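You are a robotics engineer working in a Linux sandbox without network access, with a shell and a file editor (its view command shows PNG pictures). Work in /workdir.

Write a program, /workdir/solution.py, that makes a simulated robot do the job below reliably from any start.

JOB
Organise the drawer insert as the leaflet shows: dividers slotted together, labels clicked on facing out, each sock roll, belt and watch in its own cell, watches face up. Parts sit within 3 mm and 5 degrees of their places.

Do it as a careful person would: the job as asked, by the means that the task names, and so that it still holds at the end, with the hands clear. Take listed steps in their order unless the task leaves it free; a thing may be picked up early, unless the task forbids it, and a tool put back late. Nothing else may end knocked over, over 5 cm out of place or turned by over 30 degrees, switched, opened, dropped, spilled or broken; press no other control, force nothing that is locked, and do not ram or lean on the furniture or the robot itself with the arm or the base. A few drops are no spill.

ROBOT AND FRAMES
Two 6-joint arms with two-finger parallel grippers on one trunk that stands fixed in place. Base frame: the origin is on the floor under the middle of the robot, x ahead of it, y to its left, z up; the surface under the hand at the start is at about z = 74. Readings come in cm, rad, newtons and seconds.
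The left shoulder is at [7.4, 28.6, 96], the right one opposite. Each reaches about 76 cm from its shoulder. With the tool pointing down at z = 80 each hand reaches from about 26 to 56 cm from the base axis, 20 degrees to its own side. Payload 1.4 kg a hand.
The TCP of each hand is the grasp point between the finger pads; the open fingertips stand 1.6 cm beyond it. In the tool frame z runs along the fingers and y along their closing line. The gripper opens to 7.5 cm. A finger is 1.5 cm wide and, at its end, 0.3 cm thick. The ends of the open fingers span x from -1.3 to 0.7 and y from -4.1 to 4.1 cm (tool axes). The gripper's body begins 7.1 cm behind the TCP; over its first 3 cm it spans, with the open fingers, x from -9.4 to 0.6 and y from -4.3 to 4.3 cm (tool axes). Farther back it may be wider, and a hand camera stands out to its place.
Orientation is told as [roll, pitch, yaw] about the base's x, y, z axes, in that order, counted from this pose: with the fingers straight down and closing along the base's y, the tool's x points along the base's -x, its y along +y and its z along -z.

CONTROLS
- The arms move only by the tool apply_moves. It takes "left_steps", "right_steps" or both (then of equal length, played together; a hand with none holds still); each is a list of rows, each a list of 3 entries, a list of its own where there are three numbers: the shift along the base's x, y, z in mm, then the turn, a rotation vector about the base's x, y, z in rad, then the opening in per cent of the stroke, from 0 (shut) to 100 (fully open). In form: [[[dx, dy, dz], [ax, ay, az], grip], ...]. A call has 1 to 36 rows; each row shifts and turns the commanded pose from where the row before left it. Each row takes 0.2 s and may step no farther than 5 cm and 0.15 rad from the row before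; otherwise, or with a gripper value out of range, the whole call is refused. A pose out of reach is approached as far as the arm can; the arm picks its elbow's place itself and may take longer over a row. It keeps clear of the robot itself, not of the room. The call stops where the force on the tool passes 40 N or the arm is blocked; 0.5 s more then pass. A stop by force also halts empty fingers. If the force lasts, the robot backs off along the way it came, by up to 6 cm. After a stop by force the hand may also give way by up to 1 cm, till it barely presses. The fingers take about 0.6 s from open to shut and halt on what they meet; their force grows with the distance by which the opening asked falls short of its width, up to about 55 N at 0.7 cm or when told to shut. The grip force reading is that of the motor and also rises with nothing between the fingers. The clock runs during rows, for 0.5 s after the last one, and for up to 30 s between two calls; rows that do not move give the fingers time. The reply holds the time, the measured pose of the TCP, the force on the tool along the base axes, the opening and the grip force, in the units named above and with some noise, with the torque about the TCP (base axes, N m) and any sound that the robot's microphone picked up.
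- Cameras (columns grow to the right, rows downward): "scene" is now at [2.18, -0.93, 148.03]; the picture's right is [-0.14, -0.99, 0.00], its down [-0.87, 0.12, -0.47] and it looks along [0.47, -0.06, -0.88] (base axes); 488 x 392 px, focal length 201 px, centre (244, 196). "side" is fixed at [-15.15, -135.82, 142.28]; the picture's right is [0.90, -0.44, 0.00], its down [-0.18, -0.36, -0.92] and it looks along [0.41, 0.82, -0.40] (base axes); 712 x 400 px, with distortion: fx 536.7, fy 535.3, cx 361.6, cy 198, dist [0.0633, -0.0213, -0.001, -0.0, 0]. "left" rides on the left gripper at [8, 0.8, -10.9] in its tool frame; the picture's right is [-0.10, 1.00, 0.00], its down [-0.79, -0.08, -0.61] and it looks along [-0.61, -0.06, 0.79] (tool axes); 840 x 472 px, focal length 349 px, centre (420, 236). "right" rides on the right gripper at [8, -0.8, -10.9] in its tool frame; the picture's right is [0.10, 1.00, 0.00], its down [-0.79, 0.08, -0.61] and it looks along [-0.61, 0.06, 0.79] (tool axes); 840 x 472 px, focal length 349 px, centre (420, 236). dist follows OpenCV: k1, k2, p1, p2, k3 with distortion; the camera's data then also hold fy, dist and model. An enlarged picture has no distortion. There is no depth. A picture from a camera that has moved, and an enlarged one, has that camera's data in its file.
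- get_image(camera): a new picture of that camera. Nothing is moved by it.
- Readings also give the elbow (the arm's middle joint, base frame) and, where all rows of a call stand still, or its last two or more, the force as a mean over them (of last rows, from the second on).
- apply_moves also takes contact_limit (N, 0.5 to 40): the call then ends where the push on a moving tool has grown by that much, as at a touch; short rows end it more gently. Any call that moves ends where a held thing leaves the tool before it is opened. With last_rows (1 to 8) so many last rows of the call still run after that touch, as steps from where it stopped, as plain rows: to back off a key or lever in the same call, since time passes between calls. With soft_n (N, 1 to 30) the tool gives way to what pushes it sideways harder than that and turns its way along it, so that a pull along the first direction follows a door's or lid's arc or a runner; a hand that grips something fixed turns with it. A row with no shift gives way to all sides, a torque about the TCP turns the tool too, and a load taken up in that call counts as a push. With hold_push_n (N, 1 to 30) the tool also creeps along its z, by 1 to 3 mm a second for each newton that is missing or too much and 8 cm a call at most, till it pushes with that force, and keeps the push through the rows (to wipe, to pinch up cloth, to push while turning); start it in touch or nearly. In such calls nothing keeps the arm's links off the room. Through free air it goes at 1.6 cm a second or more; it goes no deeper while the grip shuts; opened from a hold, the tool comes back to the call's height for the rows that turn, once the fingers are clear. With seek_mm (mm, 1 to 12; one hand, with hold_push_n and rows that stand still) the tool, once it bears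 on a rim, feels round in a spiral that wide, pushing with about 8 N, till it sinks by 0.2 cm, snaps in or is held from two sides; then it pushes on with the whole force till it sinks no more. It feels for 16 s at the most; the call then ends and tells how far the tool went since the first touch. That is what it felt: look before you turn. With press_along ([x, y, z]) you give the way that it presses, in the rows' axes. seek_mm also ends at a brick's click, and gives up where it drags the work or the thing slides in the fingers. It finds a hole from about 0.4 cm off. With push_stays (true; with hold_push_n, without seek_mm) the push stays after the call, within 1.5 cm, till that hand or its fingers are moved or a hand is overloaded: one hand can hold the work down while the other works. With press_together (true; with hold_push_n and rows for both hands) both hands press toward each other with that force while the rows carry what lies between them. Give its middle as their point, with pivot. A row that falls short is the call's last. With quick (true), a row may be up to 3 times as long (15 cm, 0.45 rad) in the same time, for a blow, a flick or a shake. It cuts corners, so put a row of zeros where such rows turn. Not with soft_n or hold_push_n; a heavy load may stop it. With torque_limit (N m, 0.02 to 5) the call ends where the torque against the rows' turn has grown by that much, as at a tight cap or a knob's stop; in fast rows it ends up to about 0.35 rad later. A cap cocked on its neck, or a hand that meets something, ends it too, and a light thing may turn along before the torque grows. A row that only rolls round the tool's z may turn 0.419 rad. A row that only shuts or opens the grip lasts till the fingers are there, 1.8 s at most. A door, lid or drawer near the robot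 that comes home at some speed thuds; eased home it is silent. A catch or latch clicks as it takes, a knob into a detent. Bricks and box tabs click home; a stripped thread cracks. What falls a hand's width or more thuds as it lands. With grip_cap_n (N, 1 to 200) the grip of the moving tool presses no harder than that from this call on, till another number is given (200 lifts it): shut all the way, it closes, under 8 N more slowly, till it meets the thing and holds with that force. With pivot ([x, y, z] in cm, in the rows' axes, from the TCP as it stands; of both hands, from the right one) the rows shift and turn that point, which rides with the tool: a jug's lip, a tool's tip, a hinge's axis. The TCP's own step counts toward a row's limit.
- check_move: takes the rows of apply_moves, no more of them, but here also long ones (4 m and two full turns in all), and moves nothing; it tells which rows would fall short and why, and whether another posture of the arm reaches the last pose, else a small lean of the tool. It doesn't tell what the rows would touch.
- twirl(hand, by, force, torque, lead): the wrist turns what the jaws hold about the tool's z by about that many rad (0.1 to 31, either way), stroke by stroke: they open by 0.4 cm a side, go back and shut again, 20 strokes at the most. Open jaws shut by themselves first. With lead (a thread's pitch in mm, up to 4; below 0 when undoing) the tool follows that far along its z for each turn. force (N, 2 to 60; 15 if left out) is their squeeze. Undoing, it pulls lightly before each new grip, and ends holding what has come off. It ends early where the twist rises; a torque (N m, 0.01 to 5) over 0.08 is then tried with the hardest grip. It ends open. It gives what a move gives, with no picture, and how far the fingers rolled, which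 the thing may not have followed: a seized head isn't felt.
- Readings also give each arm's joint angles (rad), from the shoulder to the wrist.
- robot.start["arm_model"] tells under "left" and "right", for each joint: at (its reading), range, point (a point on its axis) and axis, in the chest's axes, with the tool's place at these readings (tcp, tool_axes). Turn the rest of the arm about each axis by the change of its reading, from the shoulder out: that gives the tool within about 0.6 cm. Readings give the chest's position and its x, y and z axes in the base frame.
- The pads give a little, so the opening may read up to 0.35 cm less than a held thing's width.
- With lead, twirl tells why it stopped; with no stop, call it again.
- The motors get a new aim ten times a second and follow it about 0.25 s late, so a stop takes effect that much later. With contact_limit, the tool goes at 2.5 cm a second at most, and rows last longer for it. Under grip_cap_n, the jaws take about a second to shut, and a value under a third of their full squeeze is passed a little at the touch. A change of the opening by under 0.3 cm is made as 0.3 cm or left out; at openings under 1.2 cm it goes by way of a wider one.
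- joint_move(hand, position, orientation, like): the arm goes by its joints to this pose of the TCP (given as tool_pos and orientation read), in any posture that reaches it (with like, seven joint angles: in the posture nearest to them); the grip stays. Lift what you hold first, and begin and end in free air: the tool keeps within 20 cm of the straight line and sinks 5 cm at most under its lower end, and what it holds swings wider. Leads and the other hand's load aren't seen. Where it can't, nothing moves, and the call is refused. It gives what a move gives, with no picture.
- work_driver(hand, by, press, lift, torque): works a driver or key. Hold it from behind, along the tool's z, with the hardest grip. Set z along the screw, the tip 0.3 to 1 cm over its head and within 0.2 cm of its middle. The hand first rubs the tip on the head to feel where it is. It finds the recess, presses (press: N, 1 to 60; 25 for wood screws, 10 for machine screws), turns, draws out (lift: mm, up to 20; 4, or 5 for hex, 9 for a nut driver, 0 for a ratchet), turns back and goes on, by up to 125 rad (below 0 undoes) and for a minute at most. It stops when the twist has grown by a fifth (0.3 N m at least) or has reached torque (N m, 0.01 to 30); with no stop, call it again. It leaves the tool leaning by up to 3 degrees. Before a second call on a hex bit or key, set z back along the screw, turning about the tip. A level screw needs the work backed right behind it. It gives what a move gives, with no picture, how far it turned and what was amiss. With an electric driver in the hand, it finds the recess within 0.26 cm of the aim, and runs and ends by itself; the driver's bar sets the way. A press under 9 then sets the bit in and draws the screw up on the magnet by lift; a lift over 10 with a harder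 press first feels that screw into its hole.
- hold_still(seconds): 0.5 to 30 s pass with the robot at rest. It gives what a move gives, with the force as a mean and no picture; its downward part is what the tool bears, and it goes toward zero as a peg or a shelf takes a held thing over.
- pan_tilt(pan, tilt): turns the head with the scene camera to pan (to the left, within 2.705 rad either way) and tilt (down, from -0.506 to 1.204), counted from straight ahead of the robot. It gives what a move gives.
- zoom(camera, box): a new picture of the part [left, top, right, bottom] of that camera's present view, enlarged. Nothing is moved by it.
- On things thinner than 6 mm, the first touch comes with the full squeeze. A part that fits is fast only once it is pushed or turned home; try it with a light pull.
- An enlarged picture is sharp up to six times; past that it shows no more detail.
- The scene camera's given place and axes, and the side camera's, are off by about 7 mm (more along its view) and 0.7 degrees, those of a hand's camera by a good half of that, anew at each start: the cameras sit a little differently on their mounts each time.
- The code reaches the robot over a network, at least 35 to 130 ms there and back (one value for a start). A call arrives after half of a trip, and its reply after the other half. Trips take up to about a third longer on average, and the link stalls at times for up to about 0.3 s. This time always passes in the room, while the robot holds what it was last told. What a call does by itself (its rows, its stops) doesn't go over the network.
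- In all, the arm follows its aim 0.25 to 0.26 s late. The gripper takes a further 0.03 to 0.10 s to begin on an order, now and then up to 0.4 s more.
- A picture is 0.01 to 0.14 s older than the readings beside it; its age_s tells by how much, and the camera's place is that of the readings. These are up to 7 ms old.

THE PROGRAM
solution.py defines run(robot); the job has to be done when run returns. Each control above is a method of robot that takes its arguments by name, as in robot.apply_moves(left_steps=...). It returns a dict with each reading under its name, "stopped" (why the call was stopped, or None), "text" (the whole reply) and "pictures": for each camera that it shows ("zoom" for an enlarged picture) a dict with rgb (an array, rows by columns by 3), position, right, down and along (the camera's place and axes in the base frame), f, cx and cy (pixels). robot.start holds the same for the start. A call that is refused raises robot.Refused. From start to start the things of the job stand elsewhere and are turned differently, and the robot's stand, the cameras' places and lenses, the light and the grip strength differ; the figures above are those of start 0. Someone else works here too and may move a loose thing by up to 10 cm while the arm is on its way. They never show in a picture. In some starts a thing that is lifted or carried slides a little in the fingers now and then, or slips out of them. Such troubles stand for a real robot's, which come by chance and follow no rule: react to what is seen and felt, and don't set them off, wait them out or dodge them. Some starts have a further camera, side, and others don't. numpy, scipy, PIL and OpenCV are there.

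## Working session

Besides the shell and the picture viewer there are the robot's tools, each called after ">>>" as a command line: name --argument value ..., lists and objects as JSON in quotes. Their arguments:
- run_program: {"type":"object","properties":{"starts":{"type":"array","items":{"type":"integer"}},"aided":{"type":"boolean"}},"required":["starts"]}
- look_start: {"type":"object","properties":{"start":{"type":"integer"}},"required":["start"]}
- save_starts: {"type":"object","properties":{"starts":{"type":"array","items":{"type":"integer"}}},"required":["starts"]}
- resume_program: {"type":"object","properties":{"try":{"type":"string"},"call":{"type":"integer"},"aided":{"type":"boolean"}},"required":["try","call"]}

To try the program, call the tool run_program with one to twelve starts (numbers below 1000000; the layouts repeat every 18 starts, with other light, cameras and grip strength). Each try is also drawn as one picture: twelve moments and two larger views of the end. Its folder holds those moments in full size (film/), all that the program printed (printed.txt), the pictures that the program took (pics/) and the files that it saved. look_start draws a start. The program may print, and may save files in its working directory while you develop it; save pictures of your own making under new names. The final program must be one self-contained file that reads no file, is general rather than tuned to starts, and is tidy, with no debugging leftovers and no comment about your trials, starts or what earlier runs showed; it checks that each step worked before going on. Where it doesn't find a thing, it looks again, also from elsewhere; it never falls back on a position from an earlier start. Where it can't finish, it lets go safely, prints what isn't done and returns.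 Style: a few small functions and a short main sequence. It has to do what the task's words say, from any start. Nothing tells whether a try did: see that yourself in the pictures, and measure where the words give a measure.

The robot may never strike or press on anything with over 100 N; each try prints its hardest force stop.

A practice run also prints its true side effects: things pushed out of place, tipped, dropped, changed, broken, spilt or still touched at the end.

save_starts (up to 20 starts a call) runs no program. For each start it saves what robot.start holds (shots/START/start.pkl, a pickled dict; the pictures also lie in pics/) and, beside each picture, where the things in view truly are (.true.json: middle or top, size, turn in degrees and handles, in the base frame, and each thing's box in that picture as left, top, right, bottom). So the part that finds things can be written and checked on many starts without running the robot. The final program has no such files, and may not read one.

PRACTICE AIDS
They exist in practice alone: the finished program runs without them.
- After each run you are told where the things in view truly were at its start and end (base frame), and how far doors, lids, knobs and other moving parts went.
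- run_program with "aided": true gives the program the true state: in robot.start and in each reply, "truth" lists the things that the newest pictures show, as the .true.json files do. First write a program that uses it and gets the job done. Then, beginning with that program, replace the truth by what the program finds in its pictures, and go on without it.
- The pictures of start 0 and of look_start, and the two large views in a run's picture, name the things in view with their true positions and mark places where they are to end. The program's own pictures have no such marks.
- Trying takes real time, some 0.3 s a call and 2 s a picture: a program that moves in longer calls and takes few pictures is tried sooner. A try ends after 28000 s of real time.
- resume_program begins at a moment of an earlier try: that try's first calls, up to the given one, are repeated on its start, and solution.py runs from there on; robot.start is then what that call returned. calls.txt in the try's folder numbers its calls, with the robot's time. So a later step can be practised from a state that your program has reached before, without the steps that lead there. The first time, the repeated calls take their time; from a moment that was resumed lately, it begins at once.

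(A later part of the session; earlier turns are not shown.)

```bash
cd /workdir && cat src/g_carry.py src/h_dividers.py
```

```text
# ---------------------------------------------------------------- picking up and putting down

Grasp = namedtuple('Grasp', 'T width cost')     # the hand's pose on a part, and the width it holds
Spot = namedtuple('Spot', 'put rest way cost', defaults=[0.0])   # where a part is let go and rests, and how
LAST_RESORT = 2.0                               # the cost of a grasp that is only taken at need


class Part(Thing):
    """A thing that has to be brought to its place; its kind tells how it is found, held and checked."""
    squeeze, loose = 200, (0.12, 3.0)   # the force of the grip on it; how far it shifts and turns in that
    hover, headroom = 4.5, 6.0          # how far over a spot it is brought, and the arm has to reach
    watched = True                      # whether the right hand's camera is to watch it being fitted
    sure = 0.8                          # the share of its edges that leaves no doubt of a fit
    drags = 4                           # how often it may yet be drawn over the ground

    def __init__(self, name, shape, place, T=None):
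        super().__init__(shape, T, name)
        self.place, self.known, self.done = place, T is not None, False
        self.breadth, self.failed = 1.6 * norm(np.ptp(shape.corners, axis=0)), []

    def slack(self, T):
        """How much wider than it the fingers open to take it from a pose."""
        return 1.0

    def stops(self, bench):
        return []

    def refuges(self, bench):
        """Where else it can be laid down when it cannot go back to where it came from."""
        return []

    def vantage(self, arm, hand):
        """Where the hand takes a last look before it goes to this pose."""
        return raised(hand, 6)

    def colour_test(self, views, others):
        """A function that tells how much its colour in these views speaks for a trial of it."""
        return lambda trial: 0.0

    def nearly_placed(self):
        """Whether all that it lacks is a shift over the ground."""
        return False

    def clearing(self, bench):
        """The straight shift over the ground that best frees it from the things around it."""
        if bench.on_insert(self.T):
            return min((item.place[:2, 3] - self.middle()[:2] for item in bench.items), key=norm)
        corners = apply(self.T, self.shape.corners)
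        sides = ConvexHull(corners[:, :2]).equations
        edges = np.vstack([apply(t.T, t.shape.points) for t in bench.things(self) + bench.bounds()])
        near = (edges[:, 2] > corners[:, 2].min() - 0.3) & (norm((edges - self.middle())[:, :2]) < 12)
        edges = np.unique(np.round(edges[near, :2] * 5), axis=0) / 5
        steps = np.arange(0.1, 6, 0.2)[:, None, None] * rounded(1, 1, 2, 48)
        room = np.array([((edges - ring[:, None]) @ sides[:, :2].T + sides[:, 2]).max(2).min(1) for ring in steps])
        free = np.minimum.accumulate(room) > min(room[0].min(), 0.3) - 0.1
        merit = np.minimum(room, 2.5) - 0.1 * steps[..., 0] - 0.05 * norm(steps) + 9 * free
        return steps.reshape(-1, 2)[merit.argmax()]


def grasp_at(centre, R, depth, width, cost=0.0):
    """A grasp whose fingertips go this deep past a centre."""
    return Grasp(frame(R, centre) @ shift(0.13, 0, depth - 1.52), width, cost)


def reach_ease(arm, hand, headroom):
    """How easily an arm reaches a pose and the way up from it, up to 1; below 0: not safely."""
    if hand[2, 2] > -0.35 or arm.room(hand) < 0:
        return -9.0
    return min(1.0, (min(arm.room(hand), arm.room(raised(hand, headroom))) - 0.08) / 0.25)


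def space_ease(hand, opening, obstacles):
    """How much room a hand has at a pose, up to 1; below 0: too little."""
    *fingers, body = hand_parts(hand, opening)
    return min(1.0, (clearance(fingers, obstacles, 0.3) - 0.09) / 0.06,
               (clearance(hand_parts(raised(hand, 0.4), opening)[:2], obstacles, 0.6) - 0.12) / 0.4,
               clearance([body, Thing(WRIST_PARTS, hand)], obstacles, 1.6) - 0.6)


def shuts_freely(hand, width, obstacles):
    return clearance(hand_parts(hand, width)[:2], obstacles, 0.1) > 0


def strain(hand):
    """A cost for leaning; a high one where that lays the hand's camera flat or one finger over the other."""
    return 0.5 * np.arccos(-hand[2, 2].clip(-1, 1)) ** 2 + 2 * (hand[2, 0] < -0.75) + 3 * hand[2, 1] ** 2


def plan_move(bench, part):
    """The arm, grasp and spot that begin the shortest series of regrasps to the part's place."""
    obstacles, memory = bench.things(part) + bench.bounds(), {}
    choices = list(itertools.product(bench.arms, part.grasps()))
    favoured = [(arm, grasp) for arm, grasp in choices if grasp.cost < LAST_RESORT and not any(
        a is arm and abs(g.T - grasp.T).max() < 0.3 for a, g in part.failed)]

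    def recall(function, hand, key, *args):
        entry = function, (hand.round(2) + 0.0).tobytes(), key
        if entry not in memory:
            memory[entry] = function(*args)
        return memory[entry]

    def moves(T, level, least):
        """The worth of each way from a pose to the spots of a level, given with their onward worth."""
        for arm, grasp in favoured if least >= 0 else choices:
            for spot, onward in level:
                ends = (T @ grasp.T, grasp.width + part.slack(T)), (spot.put @ grasp.T, grasp.width + 0.4)
                ease = recall(reach_ease, ends[0][0], (arm, 0), arm, ends[0][0], 6)
                if ease <= least:
                    break
                ease = min(ease, recall(reach_ease, ends[1][0], (arm, 1), arm, ends[1][0], part.headroom))
                for hand, opening in ends:
                    if ease > least:
                        ease = min(ease, recall(space_ease, hand, opening, hand, opening, obstacles))
                if ease > least and recall(shuts_freely, ends[0][0], 0, ends[0][0], grasp.width, obstacles):
                    yield onward + ease - grasp.cost - sum(strain(hand) for hand, _ in ends), arm, grasp, spot

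    for least in (0.0, -0.3):
        level, rest = [(goal, -goal.cost) for goal in part.goals(bench)], part.stops(bench)
        while level:
            best = max(moves(part.T, level, least), key=lambda move: move[0], default=None)
            if best:
                return best[1:]
            worth = [[move[0] for move in moves(stop.rest, level, least + 0.1)] for stop in rest]
            level = [(stop, max(w)) for stop, w in zip(rest, worth) if w]
            rest = [stop for stop, w in zip(rest, worth) if not w]
    return None, None, None


def plan_drag(bench, part):
    """The arm, the pose of its shut fingers on the top of a part, and the step to draw that by."""
    corners, obstacles = apply(part.T, part.shape.corners), bench.things(part) + bench.bounds()
    whole, tips, plans = part.clearing(bench), box((-0.72, 0.46), (-0.29, 0.29), (1.52,)), []
    top = corners[corners[:, 2] > corners[:, 2].max() - 0.2].mean(0)
    top[:2] -= 0.17 * np.ptp(corners[:, 2]) * whole / norm(whole)     # behind the middle, lest it tip
    for arm, lean, spin in itertools.product(bench.arms, (0, 12, 22, *range(30, 66, 5)), range(-105, 106, 15)):
        away = top - arm.calibration.foot[:3, 3]
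        hand = hand_pose(top + (0, 0, 1), np.arctan2(away[1], away[0]), lean * DEG) @ frame(rz(spin * DEG))
        heights = tips @ hand[2, :3]
        hand = hand @ shift(*-tips[heights < heights.min() + 0.05].mean(0))
        if arm.room(hand) > 0 and norm(whole) > 0.15:
            for _ in range(3):
                hand = shift(z=-clearance(hand_parts(hand, 0), [part])) @ hand
            ease = {k: min(reach_ease(arm, T, 5), space_ease(T, 0, obstacles))
                    for k in (0, 0.4, 1) for T in [shift(*k * whole) @ hand]}
            plans += [(min(ease[0], ease[k]) + 3 * k - strain(hand), arm, hand, k * whole)
                      for k in (0.4, 1) if min(ease[0], ease[k]) > -0.3]
    return max(plans, key=lambda plan: plan[0], default=(None,) * 4)[1:]


def drag(bench, arm, hand, step):
    """Bears lightly on a part with the shut fingers and draws it over the ground."""
    bench.make_way(arm)
    arm.span = 0.0
    arm.grip(0, 1)
    bench.travel(arm, raised(hand, 5))
    bench.look(arm)
    arm.settle(shift(z=0.7) @ hand, 0.15)
    arm.slide(hand, 0.7, False)
    arm.bear(hand, (0, 0, -3), hand[:3, 3])
    goal = shift(*step * (1 + 0.2 / norm(step))) @ arm.T
    for _ in range(12):
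        left = gap(arm.T, goal)
        if left[:2] @ step < 0.1 * norm(step) or left[2] > 0.6:
            break
        arm.urge(shift(*left[:2] / max(1, norm(left[:2]))) @ arm.T)
    arm.relax()
    arm.back_off(5)


def pick_up(bench, arm, part, grasp):
    """Takes a part and lifts it, once it has been seen in its place from right above."""
    bench.make_way(arm, part.watched)
    arm.grip(grasp.width + part.slack(part.T), 1)
    bench.travel(arm, part.vantage(arm, part.T @ grasp.T))
    part.confirm(bench, arm)
    hand = part.T @ grasp.T
    arm.settle(raised(hand, 2.5), 0.2)
    arm.descend(raised(hand, 1.1), 0.2)
    arm.descend(hand, 0.12)
    if norm(gap(hand, arm.T)[:3]) > 0.5:
        raise Trouble('the fingers do not get down beside it')
    arm.grip(0, 1, grip_cap_n=part.squeeze)
    log('  picked', bench.robot.n, 'width', arm.width, 'of', grasp.width, 'force', arm.reply[arm.side + '_grasp_force'], gap(hand, arm.T)[:3])
    if not 0.5 * grasp.width < arm.width < grasp.width + 0.9:
        raise Trouble('the fingers did not catch it')
    x = gap(inv(grasp.T), inv(arm.T) @ part.T)
    part.T, arm.span = arm.T @ nudge(inv(grasp.T), x * [1, 0, 1, 0, 1, 0]), grasp.width
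    arm.take(part)
    arm.back_off()


def measure(part, views, others, near, far, centre):
    """Fits a part to views within the near doubt; or within the far one, where that is clearly better."""
    results, bonus = [], part.colour_test(views, others)
    for afar, scale, handicap in ((0, 1, 0), (0, 0.5, 0.03), (1, 1, 0.1), (1, 1, 0.1)):
        trial = Thing(part.shape, part.T)
        if afar:
            match(views, [trial], others, far, centre)
        share = fit(views, [trial], others, scale * near, centre)[0]
        results.append((share + bonus(trial) - handicap, trial.T))
        if results[0][0] > part.sure:
            break
    log('  measure', part.name, *[(round(float(s), 2), gap(part.T, T)[:3], (gap(part.T, T)[3:] / DEG).round(1)) for s, T in results[:1] + sorted(results[1:], key=lambda r: -r[0])[:1]])
    share, part.T = max(results, key=lambda r: r[0])
    for v in views: keep(None, 'measure', v, [part])
    return share


def check_hold(bench, arm):
    """Measures where a held part sits between the fingers, in which it may have slid."""
    part, axes = arm.held, arm.T[:3, :3]
    views = [bench.look(arm)] + bench.watch(part.middle(), part.breadth)
    slide, turn = part.loose
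    near = spread([slide, 0.04, slide], [0.2 * turn, turn, 0.2 * turn], axes)
    far = spread([0.5, 0.02, 0.5], [0.1, min(125 / part.breadth, 12), 0.1], axes)
    measure(part, views, bench.scenery(), near, far, arm.T[:3, 3])
    arm.take(part)


def set_down(bench, arm, place):
    """Lowers a part stage by stage, watching that it does not catch on anything, and lets go."""
    hand = place @ inv(arm.hold)
    arm.settle(shift(z=arm.held.hover - 1.5) @ hand, 0.25)
    for height, within in ((2.5, 0.25), (0.5, 0.1), (0, 0.13)):
        arm.descend(shift(z=height) @ hand, within)
    log('  set down', gap(place, arm.held.T)[:3], gap(place, arm.held.T)[3:] / DEG)
    room = clearance(hand_parts(arm.T, arm.span)[:2], bench.things(), 0.8)
    log('  room', round(room, 2))
    arm.let_go(max(2 * room - 0.2, 0.45))


def deliver(bench, arm, spot, tries=4):
    """Brings the held part to a spot and leaves it there."""
    part = arm.held
    try:
        bench.travel(arm, shift(z=part.hover) @ spot.put @ inv(arm.hold))
        X = bench.follow_insert() if bench.on_insert(spot.put) else np.eye(4)
        if not np.allclose(X, np.eye(4)):
            spot = spot._replace(put=X @ spot.put, rest=X @ spot.rest)
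            bench.travel(arm, shift(z=part.hover) @ spot.put @ inv(arm.hold))
        check_hold(bench, arm)
        spot.way(bench, arm, spot.put)
        part.T = spot.rest
    except Trouble as trouble:
        if not arm.held or tries == 1:
            raise
        print(f'{part.name}: {trouble}; trying again')
        arm.back_off(max(1.0, spot.put[2, 3] + part.hover - part.T[2, 3]))
        deliver(bench, arm, spot, tries - 1)


def lay_down(bench, arm, origin):
    """Takes a held part back to where it came from, or else to the nearest refuge within reach."""
    spots = sorted(arm.held.refuges(bench), key=lambda spot: norm(gap(arm.held.T, spot.put)[3:]))
    hands = [(spot, spot.put @ inv(arm.hold)) for spot in spots]
    spots = [spot for spot, hand in hands if reach_ease(arm, hand, arm.held.headroom) > 0
             and space_ease(hand, arm.width, bench.things() + bench.bounds()) > 0]
    for spot in [Spot(origin, origin, set_down)] + spots[:2]:
        with contextlib.suppress(Trouble):
            if arm.held:
                arm.back_off(3)
                deliver(bench, arm, spot, 1)


def recover(bench, arm, origin):
    """Frees a hand after a mishap."""
    for step in (lambda: arm.held and lay_down(bench, arm, origin), arm.let_go,
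                 lambda: arm.astray and arm.back_off(2)):
        with contextlib.suppress(Trouble):
            step()


def bring(bench, part, mishaps=4):
    """Brings a part to its place, by way of stops where one grasp will not do. Tells if it is there."""
    for _ in range(mishaps + 12):
        arm = grasp = None
        try:
            if not part.known:
                bench.follow_insert()
                part.locate(bench)
                part.known = True
            if part.done or not mishaps:
                break
            origin, bench.focus = part.T, part.middle()
            if not (part.nearly_placed() and part.drags):
                arm, grasp, spot = plan_move(bench, part)
            if not arm and part.drags and (part.nearly_placed() or part.goals(bench)):
                arm, hand, step = plan_drag(bench, part)
                part.drags = part.drags - 1 if arm else 0
                log('DRAG', part.name, bench.robot.n, step, arm and (arm.side, describe(hand)))
                if arm:
                    drag(bench, arm, hand, step)
                    part.T, part.known = shift(*step) @ part.T, False
                continue
            if not arm:
                log('NO PLAN', part.name, part.T)
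                break
            log('MOVE', part.name, bench.robot.n, arm.side, grasp.width, 'from', part.T[:3, 3], describe(part.T @ grasp.T), 'to', spot.put[:3, 3], describe(spot.put @ grasp.T), spot.way.__name__, 't', arm.reply['time'])
            pick_up(bench, arm, part, grasp)
            deliver(bench, arm, spot)
            part.review(bench, arm)
        except Trouble as trouble:
            print(f'{part.name}: {trouble}')
            log('TROUBLE', bench.robot.n, part.name, trouble)
            part.known, mishaps = False, mishaps - 1
            part.failed += [(arm, grasp)] if grasp else []
            for hand in bench.arms:
                if hand is arm or hand.astray:
                    recover(bench, hand, origin if arm else None)
            if arm:
                part.T = shift(z=min(0, max(origin[2, 3], 2.4) - part.middle()[2])) @ part.T
            if mishaps < 0:
                break
    return part.done
# ---------------------------------------------------------------- dividers

def slot_divider(bench, arm, place):
    """Dips one end under the rim, finds the wall with it, levels out and slides down the slots."""
    half = arm.held.shape.high[0, 0]

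    def ends():
        return apply(arm.hold, [(-half, 0, -2), (half, 0, -2)])

    def pose(along, height, tilt=0.0, aside=0.0):
        corner = shift(half + along, aside, height - FLOOR_Z - 2) @ frame(ry(tilt))
        return place @ corner @ shift(-half, 0, 2) @ inv(arm.hold)

    def work_to(goal):
        """Goes by short steps, since it wedges unless it is kept level; tells how far short it ends."""
        least, stalls = np.inf, 0
        while True:
            left = abs(apply(arm.T, ends())[:, 2].mean() - goal)
            least, stalls = (left, 0) if left < least - 0.15 else (least, stalls + 1)
            if stalls % 2:
                check_hold(bench, arm)
            heights = apply(arm.T, ends())[:, 2]
            lag = max(heights - goal, key=abs)
            if stalls: log('   stall', stalls, apply(inv(place) @ arm.T, ends()).ravel() + [half, 0, 2.8, -half, 0, 2.8])
            if abs(lag) < 0.35 or stalls == 7:
                return abs(lag)
            step = 1.0 if np.ptp(heights) < 0.3 else 0.3
            T = pose(0, goal + lag - np.clip(lag, -step, step), 0, (0, 0, 0.2, -0.2, 0.4, -0.4, 0)[stalls])
            arm.slide(T, 0.4, False)
            if lag < 0 or heights.max() < 4.1 or stalls > 4:
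                for _ in range((stalls + 3) // 4):
                    arm.urge(T)

    tilt = 0.75 / half
    arm.settle(pose(-0.7, 7, tilt), 0.25, ends())
    arm.settle(pose(-0.7, 5.3, tilt), 0.2, ends())
    arm.slide(pose(0.4, 5.4, tilt), 0.4, False)
    arm.slide(pose(0.4, 5.4), 0.4, False)
    arm.settle(pose(0, 5.3), 0.13, ends())
    if work_to(FLOOR_Z) > 0.8:
        log('  jam')
        work_to(RIM_Z)
        raise Trouble('it does not go down its slots')
    arm.bear(pose(0, FLOOR_Z), (0, 0, -8), arm.T[:3, 3])
    arm.relax()
    log('  slotted', apply(inv(place) @ arm.T, ends()).ravel() + [half, 0, 2.8, -half, 0, 2.8])
    arm.let_go()


class Divider(Part):
    loose, hover, headroom, drags = (0.12, 0.55), 7.0, 10.0, 0

    def slack(self, T):
        return 2.0

    def grasps(self):
        return [grasp_at((x, 0, z), hand_pose(0, 0, lean * DEG)[:3, :3], 0.5, 0.4,
                         0.1 * abs(x) + 0.01 * abs(lean - 11) + 0.3 * z)
                for lean in (0, 10, 17, 24, 30, 36) for z in (-0.3, 0.7)
                for x in ((-1.8, 1.8, -5.5, -9.3) if self.shape is LONG else (0, -1.5, -6.5))]

    def goals(self, bench):
        return [Spot(self.place, self.place, slot_divider)]

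    def measure(self, bench, views, slide):
        axes = self.T[:3, :3]
        return measure(self, views, bench.scenery(self), spread([0.1, 0.05, 0.1], [0.1, 0.4, 0.15], axes),
                       spread([slide, 0.02, 0.6], [0.1, 2, 0.1], axes), self.T[:3, 3])

    def locate(self, bench):
        views = bench.from_above(self.middle()) + bench.inspect(self.middle(), 2, 14)
        if self.measure(bench, views, 3) < 0.45:
            raise Trouble('it was not found')
        self.done = self.seated()

    def confirm(self, bench, arm):
        if self.measure(bench, [bench.look(arm)] + bench.watch(self.middle(), self.breadth), 1) < 0.4:
            raise Trouble('it is not where it was')

    def seated(self):
        misses = apply(self.T, self.shape.corners) - apply(self.place, self.shape.corners)
        return max(abs(misses[:, :2]).max(), misses[:, 2].max(), -misses[:, 2].min() / 2) < 0.3

    def review(self, bench, arm):
        share = self.measure(bench, [bench.look(arm)] + bench.watch(self.middle(), self.breadth), 0.02)
        self.done = share > 0.4 and self.seated()
        if not self.done:
            raise Trouble('it is not seated')
        self.T = self.place


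def make_dividers():
    places = [frame(rz(-90 * DEG), (x, 0, FLOOR_Z + 2)) for x in LONG_X]
    places += [shift(0, y, FLOOR_Z + 2) for y in SHORT_Y]
    names = 'back long', 'front long', 'right short', 'middle short', 'left short'
    return [Divider(name + ' divider', LONG if 'long' in name else SHORT, place, shift(2, y, 2))
            for name, place, y in zip(names, places, RACK_Y)]
```

```bash
cd /workdir && cat src/i_labels.py src/j_items.py; cat dev/sub.py
```

```text
# ---------------------------------------------------------------- labels

def straddle(arm, place):
    """Lowers a label's long leg beside the wall, leans it on the wall and slides the label down."""
    tips = apply(arm.hold, box((-0.7,), (-2.2, 2.2), (-2,)))
    for x, z in ((-0.35, 2.3), (-0.35, 0.7)):
        arm.settle(place @ shift(x, 0, z) @ inv(arm.hold), 0.13, tips)
    for x, z in ((0.2, 0.7), (0.1, 0)):
        arm.slide(place @ shift(x, 0, z) @ inv(arm.hold), 0.3, False)
    log('  straddle', gap(place, arm.held.T)[:3], gap(place, arm.held.T)[3:] / DEG)
    if arm.held.T[2, 3] > place[2, 3] + 0.3:
        arm.slide(place @ shift(0.1, 0, -0.15) @ inv(arm.hold), 0.3, False)
    if arm.held.T[2, 3] > place[2, 3] + 0.3:
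        raise Trouble('it does not go over the wall')


def hang_label(bench, arm, place):
    straddle(arm, place)
    arm.let_go()


def click_label(bench, arm, place):
    """Presses a label onto the wall, harder and harder, till it is heard to snap home."""
    label, arm.heard = arm.held, ''
    straddle(arm, shift(z=0.7) @ place)
    for force in (5, 11, 17, 23, 29):
        arm.bear(place @ inv(arm.hold), (0, 0, -force), place[:3, 3])
        log('  press', force, gap(place, arm.held.T)[:3], gap(place, arm.held.T)[3:] / DEG, arm.reply[arm.side + '_wrist_force'], arm.heard)
        label.done = 'snap' in arm.heard or 'click' in arm.heard
        if label.done:
            break
    arm.relax()
    if not label.done:
        raise Trouble('it does not click on')
    arm.let_go()


class Label(Part):
    def grasps(self):
        """From all round it: by its ends, by its legs, and from its web to its short leg."""
        grasps = []
        for angle, flip in itertools.product(np.arange(48) * 7.5 * DEG, (0, np.pi)):
            R = ry(angle) @ rz(flip)
            grasps.append(grasp_at((0, 0, 0.2 if R[2, 2] < 0.2 else -0.4), R, 0.4, 4.4))
            for y in (0, -1.1, 1.1):
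                if abs(R[2, 2]) > 0.7:
                    grasps.append(grasp_at((0, y, -0.3), rz(90 * DEG) @ R, 0.4, 1.68, 0.3 * abs(y)))
                if R[2, 2] < -0.7:
                    grasps.append(grasp_at((0.4, y, -0.3), ry(90 * DEG) @ rz(90 * DEG) @ R, 0.6, 1.6,
                                           0.7 + 0.3 * abs(y)))
        return grasps

    def goals(self, bench):
        return [Spot(self.place, self.place, click_label)]

    def stops(self, bench):
        """It can hang on the insert's left wall, or be laid or tipped over on the empty rack."""
        stops = [Spot(shift(z=0.7) @ T, T, hang_label)
                 for T in (bench.insert.T @ frame(rz(90 * DEG), (x, 15.5, RIM_Z)) for x in (-8.3, 0, 8.3))]
        others = bench.things(self, *bench.kit)
        middle = max([(2, 28, 1), (2, 23, 1), (2, 33, 1)],
                     key=lambda p: min(t.distance([p], 5)[0] for t in others))
        for yaw, (turn, tilt) in itertools.product(np.arange(8) * 45, ((90, 0), (90, 25), (180, 0), (180, 30))):
            poses = [frame(rz(yaw * DEG) @ ry(-angle * DEG), middle) for angle in (turn + tilt, turn)]
            put, rest = [shift(z=-apply(T, self.shape.corners)[:, 2].min()) @ T for T in poses]
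            stops.append(Spot(shift(z=0.05) @ put, rest, set_down))
        return stops

    def leads(self, bench):
        """Places where it may be: where it was, then where its colour shows in ever more views."""
        if self.T is not None:
            yield self.middle()
        surveys = [lambda: bench.from_above((2, 36, 1), (0, 0, 3))]
        places = [(-11, 38, 1), (2, 40, 1), (15, 39, 1), (0, 26, 1), (-6, 0, 3), (8, 0, 3), (-15, 12, 1), (-15, -12, 1)]
        if self.T is not None:
            places.sort(key=lambda p: norm(p - self.middle()))
        tried = []
        for survey in surveys + [functools.partial(bench.inspect, p, 1, 14) for p in places]:
            blobs = [blob for view in survey() for blob in label_blobs(view, self.name)]
            log('  leads', self.name, [(round(b[0]), b[1][:2].round()) for b in blobs])
            for _, point, _ in sorted(blobs, key=lambda blob: -blob[0])[:2]:
                if -19 < point[0] < 35 and -16 < point[1] < 59 and all(norm(point - p) > 2 for p in tried):
                    tried.append(point)
                    yield point

    def locate(self, bench):
        for rank, point in enumerate(self.leads(bench)):
            for count in (3, 6):
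                views = bench.inspect(point, count)
                T, share, lead = fit_label(views, self.name, point, bench.scenery(self), self.T)
                if T is None and rank or share > 0.5 and lead > 0.08:
                    break
            for v in views: keep(None, self.name, v, [Thing(self.shape, T, self.name)] if share else [])
            log('  located', self.name, round(share, 2), round(lead, 2), share and (T[:3, 3], T[:3, 0], T[:3, 2]))
            if share > 0.45:
                self.T = T
                return
        raise Trouble('it was not found')

    def colour_test(self, views, others):
        seen = [(view, label_signs(balance(view, others), self.name, self.middle())) for view in views]
        seen = [entry for entry in seen if entry[1].max() > 0]
        return lambda trial: (sum(max(0, agreement(*entry, trial, others)) - 0.75 for entry in seen) / 2
                              - 0.1 * norm(gap(self.T, trial.T) * [1, 1, 1, 3, 3, 3]))

    def confirm(self, bench, arm):
        trial, view = Thing(self.shape, self.T, self.name), bench.look(arm)
        share = fit([view], [trial], bench.scenery(self), spread(0.08, 1.5))[0]
        log('  confirm', round(share, 2), gap(self.T, trial.T)[:3], gap(self.T, trial.T)[3:] / DEG); keep(None, 'confirm', view, [trial])
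        if share < 0.36:
            raise Trouble('it is not where it was')
        self.T = trial.T

    def review(self, bench, arm):
        self.known = self.done


def make_labels():
    return [Label(name, shape, shift(-12.5, y, RIM_Z)) for name, (shape, y) in LABELS.items()]
# ---------------------------------------------------------------- socks, belts and watches

ITEM_AREA = [(-8, -26), (-8, -44), (5, -44), (15, -44), (15, -24), (5, -26)]


class Item(Part):
    squeeze, loose, hover, headroom, watched, sure = 20, (0.2, 0.3), 6.7, 9.0, False, 0.55
    placings = 3                        # how often it may yet be set into its cell, if it lies there
    ROUND, ACROSS, ENDS = np.arange(0, 360, 15), (90, 270), (0, 180)
    # for each kind: the yaws of a hold, its width, and its heights with their costs
    HOLDS = {'sock': [(ACROSS, 4.9, {2.7: 0, 3.3: 0.4}), (ENDS, 5.6, {2.9: 0.1, 3.6: 0.4, 4.1: 0.8})],
             'belt': [(ROUND, 5.7, {2.1: 0, 2.6: 0.4})],
             'watch': [(ACROSS, 4.45, {2.2: 0, 2.8: 0.4}), (ENDS, 5.25, {2.3: 0.2, 2.9: 0.6}),
                       (ROUND, 3.6, {4.6: LAST_RESORT})]}
    SIDES = [ry(a * DEG) for a in (0, 180, 90, -90)] + [rx(a * DEG) for a in (90, -90)]

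    def __init__(self, name, shape, place):
        super().__init__(name, shape, place)
        self.kind, self.centre = name.split()[1], Thing(shape).middle()
        self.vain = []                  # where it has been looked for in vain
        self.alike = self.SIDES[:{'sock': 4, 'belt': 2, 'watch': 1}[self.kind]]

    def tilt(self):
        return np.arccos(self.T[2, 2].clip(-1, 1)) / DEG

    def slack(self, T):
        return 0.6 if T[2, 2] > 0.99 and abs(T[2, 3] - FLOOR_Z) < 0.3 else 1.2

    def vantage(self, arm, hand):
        pose = raised(hand, 3.5) @ shift(z=-4)
        return pose if arm.room(pose) > 0.06 else raised(hand, 6)

    def turns(self):
        """The yaws in which it looks the same."""
        return np.array(self.ROUND if self.kind == 'belt' else self.ENDS) * DEG

    def grasps(self):
        """From above when it stands; from all round when it has tipped over."""
        if self.tilt() < 22:
            return [grasp_at((0, 0, height), hand_pose(0, yaw * DEG, lean * DEG)[:3, :3], 0.7, width, cost)
                    for yaws, width, heights in self.HOLDS[self.kind]
                    for height, cost in heights.items() for yaw in yaws
                    for lean in (-25, -12, 0, 10, 20, 28, 35, 41, 46)]
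        square = [(rz(a * DEG) @ ry(b * DEG), 0) for a in (0, 90, 180, 270) for b in range(0, 360, 10)]
        skew = [(self.T[:3, :3].T @ hand_pose(0, yaw * DEG, lean * DEG)[:3, :3], 1.2)
                for yaw in self.ROUND for lean in (0, 20, 30, 40)]
        widths = [np.ptp(self.shape.corners @ R[:, 1]) + 0.15 for R, _ in square + skew]
        return [grasp_at(self.centre, R, depth, width, cost * width / 5 + 0.3 * (0.5 - depth))
                for (R, cost), width in zip(square + skew, widths) if width < 6.4 for depth in (0.5, -0.3, -0.9)]

    def spots(self, bench, place, turns, drops):
        """The ways to set it upright at a place, unless another item lies there."""
        if any(norm(item.middle() - place[:3, 3]) < 5.5 for item in bench.items if item.known and item is not self):
            return []
        return [Spot(shift(z=drop) @ place @ frame(rz(yaw)), place @ frame(rz(yaw)), set_down, drop)
                for yaw in turns for drop in drops]

    def free_places(self, bench):
        """Some places on the mat with room around them."""
        spots = np.insert(mesh(np.arange(-10, 13, 2), np.arange(-38, -21, 2)), 2, 2, axis=1)
        room = np.min([t.distance(spots, 5) for t in bench.things(self, bench.rack)], 0)
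        spots = spots[room >= min(4.2, room.max()), :2]
        return [shift(*min(spots, key=lambda p: norm(p - best))) for best in ((-10, -24), (-4, -24), (2, -32))]

    def refuges(self, bench, tilts=()):
        """The ways to lay it on the mat as it is, or with these tilts; the more upright the better."""
        spots = []
        for place, R, yaw in itertools.product(self.free_places(bench)[1:] + [shift(2, 28)],
                                               [self.T[:3, :3], *tilts], np.arange(8) * 45 * DEG):
            T = place @ frame(rz(yaw) @ R) @ shift(*-self.centre)
            T = shift(z=0.25 - apply(T, self.shape.corners)[:, 2].min()) @ T
            if R[2, 2] > self.T[2, 2] or norm(apply(T, self.centre) - self.middle()) > 5:
                spots.append(Spot(T, T, set_down, 4 * (1 - R[2, 2]) + (place[1, 3] > 0)))
        return spots

    def goals(self, bench):
        """Its cell; but when it has tipped over, it is first set upright on the mat."""
        if self.tilt() < 22:
            drops = () if self.in_cell() and self.placings <= 0 else (0.15, 0.6, 1.1)
            return self.spots(bench, self.place, self.turns(), drops)
        tilts = [turn(a * DEG) for turn in (rx, ry) for a in (28, -28, 90, -90, 118, -118)]
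        return self.refuges(bench, [R for R in tilts if R[2, 2] > self.T[2, 2] + 0.3] + [np.eye(3)])

    def stops(self, bench):
        """It can wait in an empty cell near the middle, or on a free part of the mat."""
        cells = [bench.insert.T @ shift(x, y, FLOOR_Z) for x in (-8, 0) for y in (-3.75, 3.75)]
        places = [T for T in cells + self.free_places(bench) if norm(gap(T, self.place)) > 1 and self.tilt() < 22]
        return [spot for T in places for spot in self.spots(bench, T, np.arange(4) * 90 * DEG, (0.15,))]

    def refit(self, bench, views, reaches):
        """Its best fit to views, from where it is thought to be."""
        best = max((polish(views, self.shape, self.T, bench.scenery(self), reach) for reach in reaches),
                   key=lambda f: f.merit)
        log('   item', self.name, np.array(best[:2]), 'at', best.T[:3, 3], gap(self.T, best.T)[:3], (gap(self.T, best.T)[3:] / DEG).round())
        spin = gap(self.T, best.T)[3:] @ best.T[:3, 2] * (self.kind == 'belt')
        return best._replace(T=best.T @ frame(rz(-spin)))

    def still_there(self, bench, views):
        best = self.refit(bench, views, (0, 0.3))
        return best.share > 0.3 and norm(gap(self.T, best.T)[:3]) < 0.5

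    def adopt(self, T):
        """Takes on the most upright pose that looks like this one; a nearly flat one is made flat."""
        middle, R = apply(T, self.centre), max((T[:3, :3] @ R for R in self.alike), key=lambda R: R[2, 2])
        level = min((TABLE_Z, 0, FLOOR_Z), key=lambda z: abs(middle[2] - self.centre[2] - z))
        if self.kind == 'belt':
            R = R @ rz(np.arctan2(-R[2, 0], R[2, 1]))
        self.T = frame(R, middle) @ shift(*-self.centre)
        if self.tilt() < 7 and abs(self.T[2, 3] - level) < 0.3:
            self.T = frame(rz(np.arctan2(R[1, 0], R[0, 0])), (*middle[:2], level))

    def examine(self, bench):
        """Looks at it from several sides for how it lies; tells whether it is there."""
        sides = [self.SIDES[k] for k in ((0, 1, 2, 4) if self.kind == 'watch' else (0, 4))]
        for _ in range(3):
            point = self.middle()
            views = bench.inspect(point, 3, 10)
            if not views:
                break
            best = self.refit(bench, views, (0, 0.4))
            best = best._replace(merit=best.merit + 0.05)
            if best.share < 0.62:
                best = max(best, fit_item(views, self.shape, sides, point, bench.scenery()), key=lambda f: f.merit)
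            for v in views: keep(None, 'examine ' + self.name, v, [Thing(self.shape, best.T, self.name), self] + [t for t in bench.parts if t.known])
            log('  examined', bench.robot.n, self.name, np.array(best[:2]), apply(best.T, self.centre), 'up %.2f' % best.T[2, 2])
            if best.merit > 0.25:
                self.adopt(best.T)
            if norm((self.middle() - point)[:2]) < 2.5:
                return best.merit > 0.42 and best.share > 0.3
        return False

    def leads(self, bench):
        """Poses where it may be: where it was, then where something like it shows on the table."""
        if self.T is not None:
            yield self.T
        self.T = None
        views = survey(bench, ITEM_AREA + [(6, -9), (-7, -9), (-7, 8), (6, 8), (2, 26)])
        taken = np.array([item.middle()[:2] for item in bench.items if item.T is not None] + self.vain)
        xy = mesh(np.arange(-17, 30, 1.25), np.arange(-59, 38, 1.25))
        xy, cells = xy[(xy[:, 0] < 23) | (xy[:, 1] < -6)], np.array([item.place[:2, 3] for item in bench.items])
        xy, cells = [places[norm(places[:, None] - taken).min(1) > 2.3] for places in (xy, cells)]
        spots = likely_spots(views, [self.name], xy, 4) + list(cells)
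        for T in item_leads(views, self.name, spots, bench.scenery())[:2]:
            yield T
            self.vain.append(T[:2, 3])

    def locate(self, bench):
        if bench.unseen:
            find_all_items(bench)
        last = self.T
        for self.T in self.leads(bench):
            if self.known or self.examine(bench):
                break
        else:
            self.T = last
            raise Trouble('it was not found')
        off, turned = self.misfit()
        self.done = off < 0.28 and turned < 4.5
        log('  judged', self.name, round(off, 2), round(turned, 1), self.done)

    def confirm(self, bench, arm):
        view = bench.balance(bench.look(arm), self)
        best = self.refit(bench, [view], (0, 0.7, 0.7)); keep(None, 'confirm', view, [Thing(self.shape, best.T, self.name)])
        if best.share < 0.3 or norm(gap(self.T, best.T)[:3]) > 0.8 or norm(gap(self.T, best.T)[3:]) > 15 * DEG:
            raise Trouble('it is not where it was')
        self.T = best.T

    def misfit(self):
        """How far (cm, degrees) it is from its place."""
        x = min((gap(self.T, self.place @ frame(rz(yaw))) for yaw in self.turns()), key=lambda x: abs(x[5]))
        return norm(x[:3]), self.tilt() if self.kind == 'belt' else norm(x[3:]) / DEG

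    def in_cell(self):
        return self.misfit()[0] < 1.9 and self.tilt() < 10

    def nearly_placed(self):
        return self.in_cell() and self.misfit()[1] < 4.5

    def review(self, bench, arm):
        self.known, self.placings = False, self.placings - int(self.in_cell())


def survey(bench, points=()):
    """Views from the head, which show whether the items are still in their places, and of these points."""
    views = [bench.balance(view, *bench.items) for view in bench.from_above((2, -35, 2), (0, 0, 2))]
    bench.follow_insert()
    for item in bench.items:
        item.known = item.done or item.known and item.still_there(bench, views)
    views = [bench.balance(view) for view in views]
    views += [view for point in points for view in bench.inspect((*point, 3), 1, 14)]
    for v in views: keep(None, 'items', v, [t for t in bench.parts if t.known])
    return views


def find_all_items(bench):
    """Tells the waiting items apart; one that lies askew is left to be examined in its turn."""
    views, xy = survey(bench, ITEM_AREA), mesh(np.arange(-17, 23, 1.25), np.arange(-55, -10, 1.25))
    poses = find_items(views, list(ITEMS), xy[(xy[:, 1] < -18) | (xy[:, 0] > 15)])
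    for item in bench.items:
        item.T, item.known = poses[item.name], poses[item.name] is not None
    bench.unseen = []
    for item, best in [(item, item.refit(bench, views, (0, 0.3))) for item in bench.items if item.known]:
        flat = len(set(ground(apply(item.T, 0.7 * item.shape.corners)))) == 1
        item.T, item.known = best.T, flat and best.share > 0.35


def make_items():
    return [Item(name, shape, shift(*cell, FLOOR_Z)) for name, (shape, cell) in ITEMS.items()]
def _p(f): return f if '.' in f else '/workdir/src/%s.py'%f
def sub(f,*pairs):
    f=_p(f); s=open(f).read()
    for a,b in zip(pairs[::2],pairs[1::2]):
        assert s.count(a)==1,(f,a,s.count(a)); s=s.replace(a,b)
    open(f,'w').write(s)
def between(f,a,b,new):
    f=_p(f); s=open(f).read(); i=s.index(a); j=s.index(b,i) if b else len(s); open(f,'w').write(s[:i]+new+s[j:])
```

```bash
cd /workdir && ls runs | sed 's/_start.*//' | sort | uniq -c | tr '\n' ' '; echo; grep -H "^# .*left the tool" runs/*/log.txt | cut -c1-60 | wc -l; grep -H "TROUBLE.*\(left the tool\|grip is empty\)" runs/0[23]*/log.txt | sed 's/runs\///; s/\/log.txt:TROUBLE//' | cut -c1-100 | grep -v "^03[4568]" | head -50; cat dev/n5.py; cat dev/x16.py
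```

```text
      1 002       1 003       9 004       9 005       1 006       1 007       1 008       1 009       1 010       1 011       1 012       1 013       1 014       2 015       1 016       1 017       1 018       1 019       1 020       1 021       3 022       6 023      12 026      12 027       1 028      12 029      12 030      12 031       1 032      12 033       1 034       1 035       1 036      12 037       8 038 
21
023_start29 995 teal sock the right arm stopped: the grip is empty
023_start29 1743 grey sock the right arm stopped: stopped in row 27 (right hand): the held thing lef
027_start37 384 pink sock the right arm stopped: stopped in row 6 (right hand): the held thing left 
027_start37 767 blue watch the right arm stopped: the grip is empty
027_start37 826 blue watch the right arm stopped: stopped in row 8 (right hand): the held thing left
027_start37 861 red watch the right arm stopped: stopped in row 7 (right hand): the held thing left 
027_start47 60 back long divider the left arm stopped: stopped in row 9 (left hand): the held thing 
027_start47 125 front long divider the left arm stopped: stopped in row 7 (left hand): the held thin
029_start54 601 grey sock the right arm stopped: stopped in row 5 (right hand): the held thing left 
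029_start55 354 red watch the right arm stopped: the grip is empty
029_start55 1130 brown belt the right arm stopped: stopped in row 9 (right hand): the held thing lef
029_start56 396 red watch the right arm stopped: stopped in row 16 (right hand): the held thing left
029_start57 600 blue watch the right arm stopped: the grip is empty
029_start61 1013 grey sock the left arm stopped: stopped in row 3 (left hand): the held thing left t
029_start62 427 brown belt the right arm stopped: the grip is empty
029_start62 611 teal sock the right arm stopped: the grip is empty
029_start64 576 black sock the left arm stopped: the grip is empty
029_start66 702 grey sock the left arm stopped: the grip is empty
030_start72 576 brown belt the right arm stopped: the grip is empty
030_start80 370 red sock the left arm stopped: the grip is empty
030_start81 358 brown belt the right arm stopped: the grip is empty
030_start81 413 brown belt the left arm stopped: the grip is empty
030_start81 472 brown belt the right arm stopped: the grip is empty
031_start85 595 pink sock the left arm stopped: stopped in row 9 (left hand): the held thing left th
031_start86 626 grey sock the right arm stopped: stopped in row 10 (right hand): the held thing left
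031_start88 909 brown belt the left arm stopped: stopped in row 7 (left hand): the held thing left t
031_start90 795 black belt the right arm stopped: stopped in row 10 (right hand): the held thing lef
031_start91 752 black belt the right arm stopped: stopped in row 9 (right hand): the held thing left
exec(open('/workdir/dev/mock.py').read())
lay=int(sys.argv[1]); b=mock(lay); l=b.labels[2]
for o in b.labels[:2]: o.T=o.place
for cell in ((-8,-11.25),(-8,3.75),(0,11.25)):
  for name,R in (('webdown',ry(np.pi)),('textdown',ry(-np.pi/2)),('textup',ry(np.pi/2)),('end',rx(np.pi/2)),('legs',ry(.5))):
    row=[]
    for yaw in (0,18,45,70,90,135,180,225,270):
        T=frame(rz(yaw*DEG)@R); l.T=T; T=shift(*(np.array(cell)-l.middle()[:2]),FLOOR_Z-apply(T,l.shape.corners)[:,2].min())@T; l.T=T; b.focus=l.middle()
        obs=b.things(l)+b.bounds(); best=-9
        for g in l.grasps():
            h=T@g.T
            if h[2,2]<-.35:
                e=max(reach_ease(a,h,6) for a in b.arms)
                if e>best and shuts_freely(h,g.width,obs): best=max(best,min(e,space_ease(h,g.width+1,obs)))
        row.append(best)
    print(lay,cell,name,np.array(row).round(1),flush=True)
_send, DR = Arm.send, []
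class Cut:
    def __init__(s, arm, robot, part): s.arm, s.robot, s.part = arm, robot, part
    def apply_moves(s, **kw):
        key = s.arm.side + '_steps'; rows = kw[key]; k = int(len(rows) * DR[0].uniform(0.4, 0.95))
        still = lambda g: [[0, 0, 0], [0, 0, 0], g]; wide = min(100, (s.arm.width + 0.6) / 0.075)
        r = dict(s.robot.apply_moves(**{key: rows[:min(k, 30)] + [still(wide)] * 4 + [still(0)] * 2}))
        log('DROP', s.robot.n, s.part.name, 'width', r[s.arm.side + '_width'])
        r['stopped'] = 'for practice: the held thing left the tool'
        return r
def send(self, aims, **options):
    part, robot = self.held, self.robot
    if not DR: DR.append(np.random.default_rng(int(robot.start['pictures']['scene']['rgb'].sum())))
    if isinstance(part, (Item, Label)):
        if not hasattr(part, 'fuse'): part.fuse = DR[0].choice([0, 1, 9999], p=[0.15, 0.25, 0.6])
        part.fuse -= 1
        if part.fuse == -1: self.robot = Cut(self, robot, part)
    try: return _send(self, aims, **options)
    finally: self.robot = robot
Arm.send = send
LIMIT = 6000
run = traced(run)
```

```bash
cd /workdir && grep -H "^# .*left the tool" runs/*/log.txt | sed 's/runs\///; s/\/log.txt//' | cut -c1-90; grep -H "TROUBLE" runs/03[37]*/log.txt | sed 's/runs\///; s/\/log.txt:TROUBLE//' | cut -c1-100 | head -60; grep -l "label.*\(left the tool\|grip is empty\)" runs/0[0-3]*/log.txt
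```

```text
019_start18:# 301 apply_moves ['stopped in row 1 (right hand): the held thing left the too
023_start29:# 1743 apply_moves ['stopped in row 27 (right hand): the held thing left the t
027_start37:# 384 apply_moves ['stopped in row 6 (right hand): the held thing left the too
027_start37:# 766 apply_moves ['stopped in row 12 (right hand): the held thing left the to
027_start37:# 826 apply_moves ['stopped in row 8 (right hand): the held thing left the too
027_start37:# 861 apply_moves ['stopped in row 7 (right hand): the held thing left the too
027_start47:# 60 apply_moves ['stopped in row 9 (left hand): the held thing left the tool;
027_start47:# 125 apply_moves ['stopped in row 7 (left hand): the held thing left the tool
029_start54:# 601 apply_moves ['stopped in row 5 (right hand): the held thing left the too
029_start55:# 1130 apply_moves ['stopped in row 9 (right hand): the held thing left the to
029_start56:# 396 apply_moves ['stopped in row 16 (right hand): the held thing left the to
029_start61:# 1013 apply_moves ['stopped in row 3 (left hand): the held thing left the too
031_start85:# 595 apply_moves ['stopped in row 9 (left hand): the held thing left the tool
031_start86:# 626 apply_moves ['stopped in row 10 (right hand): the held thing left the to
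031_start88:# 909 apply_moves ['stopped in row 7 (left hand): the held thing left the tool
031_start90:# 795 apply_moves ['stopped in row 10 (right hand): the held thing left the to
031_start91:# 752 apply_moves ['stopped in row 9 (right hand): the held thing left the too
038_start126:# 1318 apply_moves ['stopped in row 11 (right hand): the held thing left the 
038_start127:# 1300 apply_moves ['stopped in row 6 (right hand): the held thing left the t
038_start131:# 861 apply_moves ['stopped in row 7 (right hand): the held thing left the to
038_start131:# 1148 apply_moves ['stopped in row 7 (right hand): the held thing left the t
033_start101 564 white sock it is not where it was
033_start101 1028 blue watch it is not where it was
033_start107 268 pink label it was not found
033_start107 289 pink label it was not found
033_start107 310 pink label it was not found
033_start107 331 pink label it was not found
033_start107 352 pink label it was not found
033_start107 528 pink label it was not found
033_start107 549 pink label it was not found
033_start107 570 pink label it was not found
033_start107 591 pink label it was not found
033_start107 612 pink label it was not found
033_start109 565 white sock it is not where it was
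033_start109 577 white sock it is not where it was
033_start96 689 pink sock it is not where it was
033_start98 633 grey sock the left arm stopped: row 1 (row 1: the arm would meet the robot's body; s
033_start99 873 brown belt the fingers did not catch it
037_start112 624 black sock it is not where it was
037_start116 729 pink sock the fingers did not catch it
037_start118 803 black belt it was not found
037_start119 576 yellow label it was not found
037_start119 675 white sock it is not where it was
037_start119 690 white sock it is not where it was
037_start119 847 grey sock it was not found
037_start119 892 grey sock it was not found
037_start119 936 grey sock it was not found
037_start119 983 grey sock it was not found
037_start119 1025 grey sock it was not found
037_start119 1233 grey sock it was not found
037_start119 1274 grey sock it was not found
037_start119 1328 grey sock it was not found
037_start119 1387 grey sock it was not found
037_start119 1432 grey sock it was not found
037_start119 1518 black belt it was not found
037_start119 1578 black belt it was not found
037_start120 800 pink sock a pose is out of reach of the right arm
037_start121 835 black belt it was not found
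037_start121 877 black belt it was not found
037_start121 919 black belt it was not found
037_start121 961 black belt it was not found
037_start121 1004 black belt it was not found
037_start121 1248 black belt it was not found
037_start121 1298 black belt it was not found
037_start121 1348 black belt it was not found
037_start121 1392 black belt it was not found
037_start121 1437 black belt it was not found
037_start121 1484 black belt it was not found
037_start121 1534 black belt it was not found
037_start121 1577 black belt it was not found
037_start122 533 white sock it is not where it was
037_start122 546 white sock it is not where it was
037_start122 559 white sock it is not where it was
037_start122 571 white sock it is not where it was
037_start122 806 white sock it is not where it was
037_start122 1019 gold watch it is not where it was
037_start122 1035 gold watch it is not where it was
037_start123 1029 black belt it was not found
037_start123 1071 black belt it was not found
037_start123 1112 black belt it was not found
037_start123 1156 black belt it was not found
runs/038_start125/log.txt
runs/038_start126/log.txt
runs/038_start129/log.txt
runs/038_start130/log.txt
runs/038_start131/log.txt
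```

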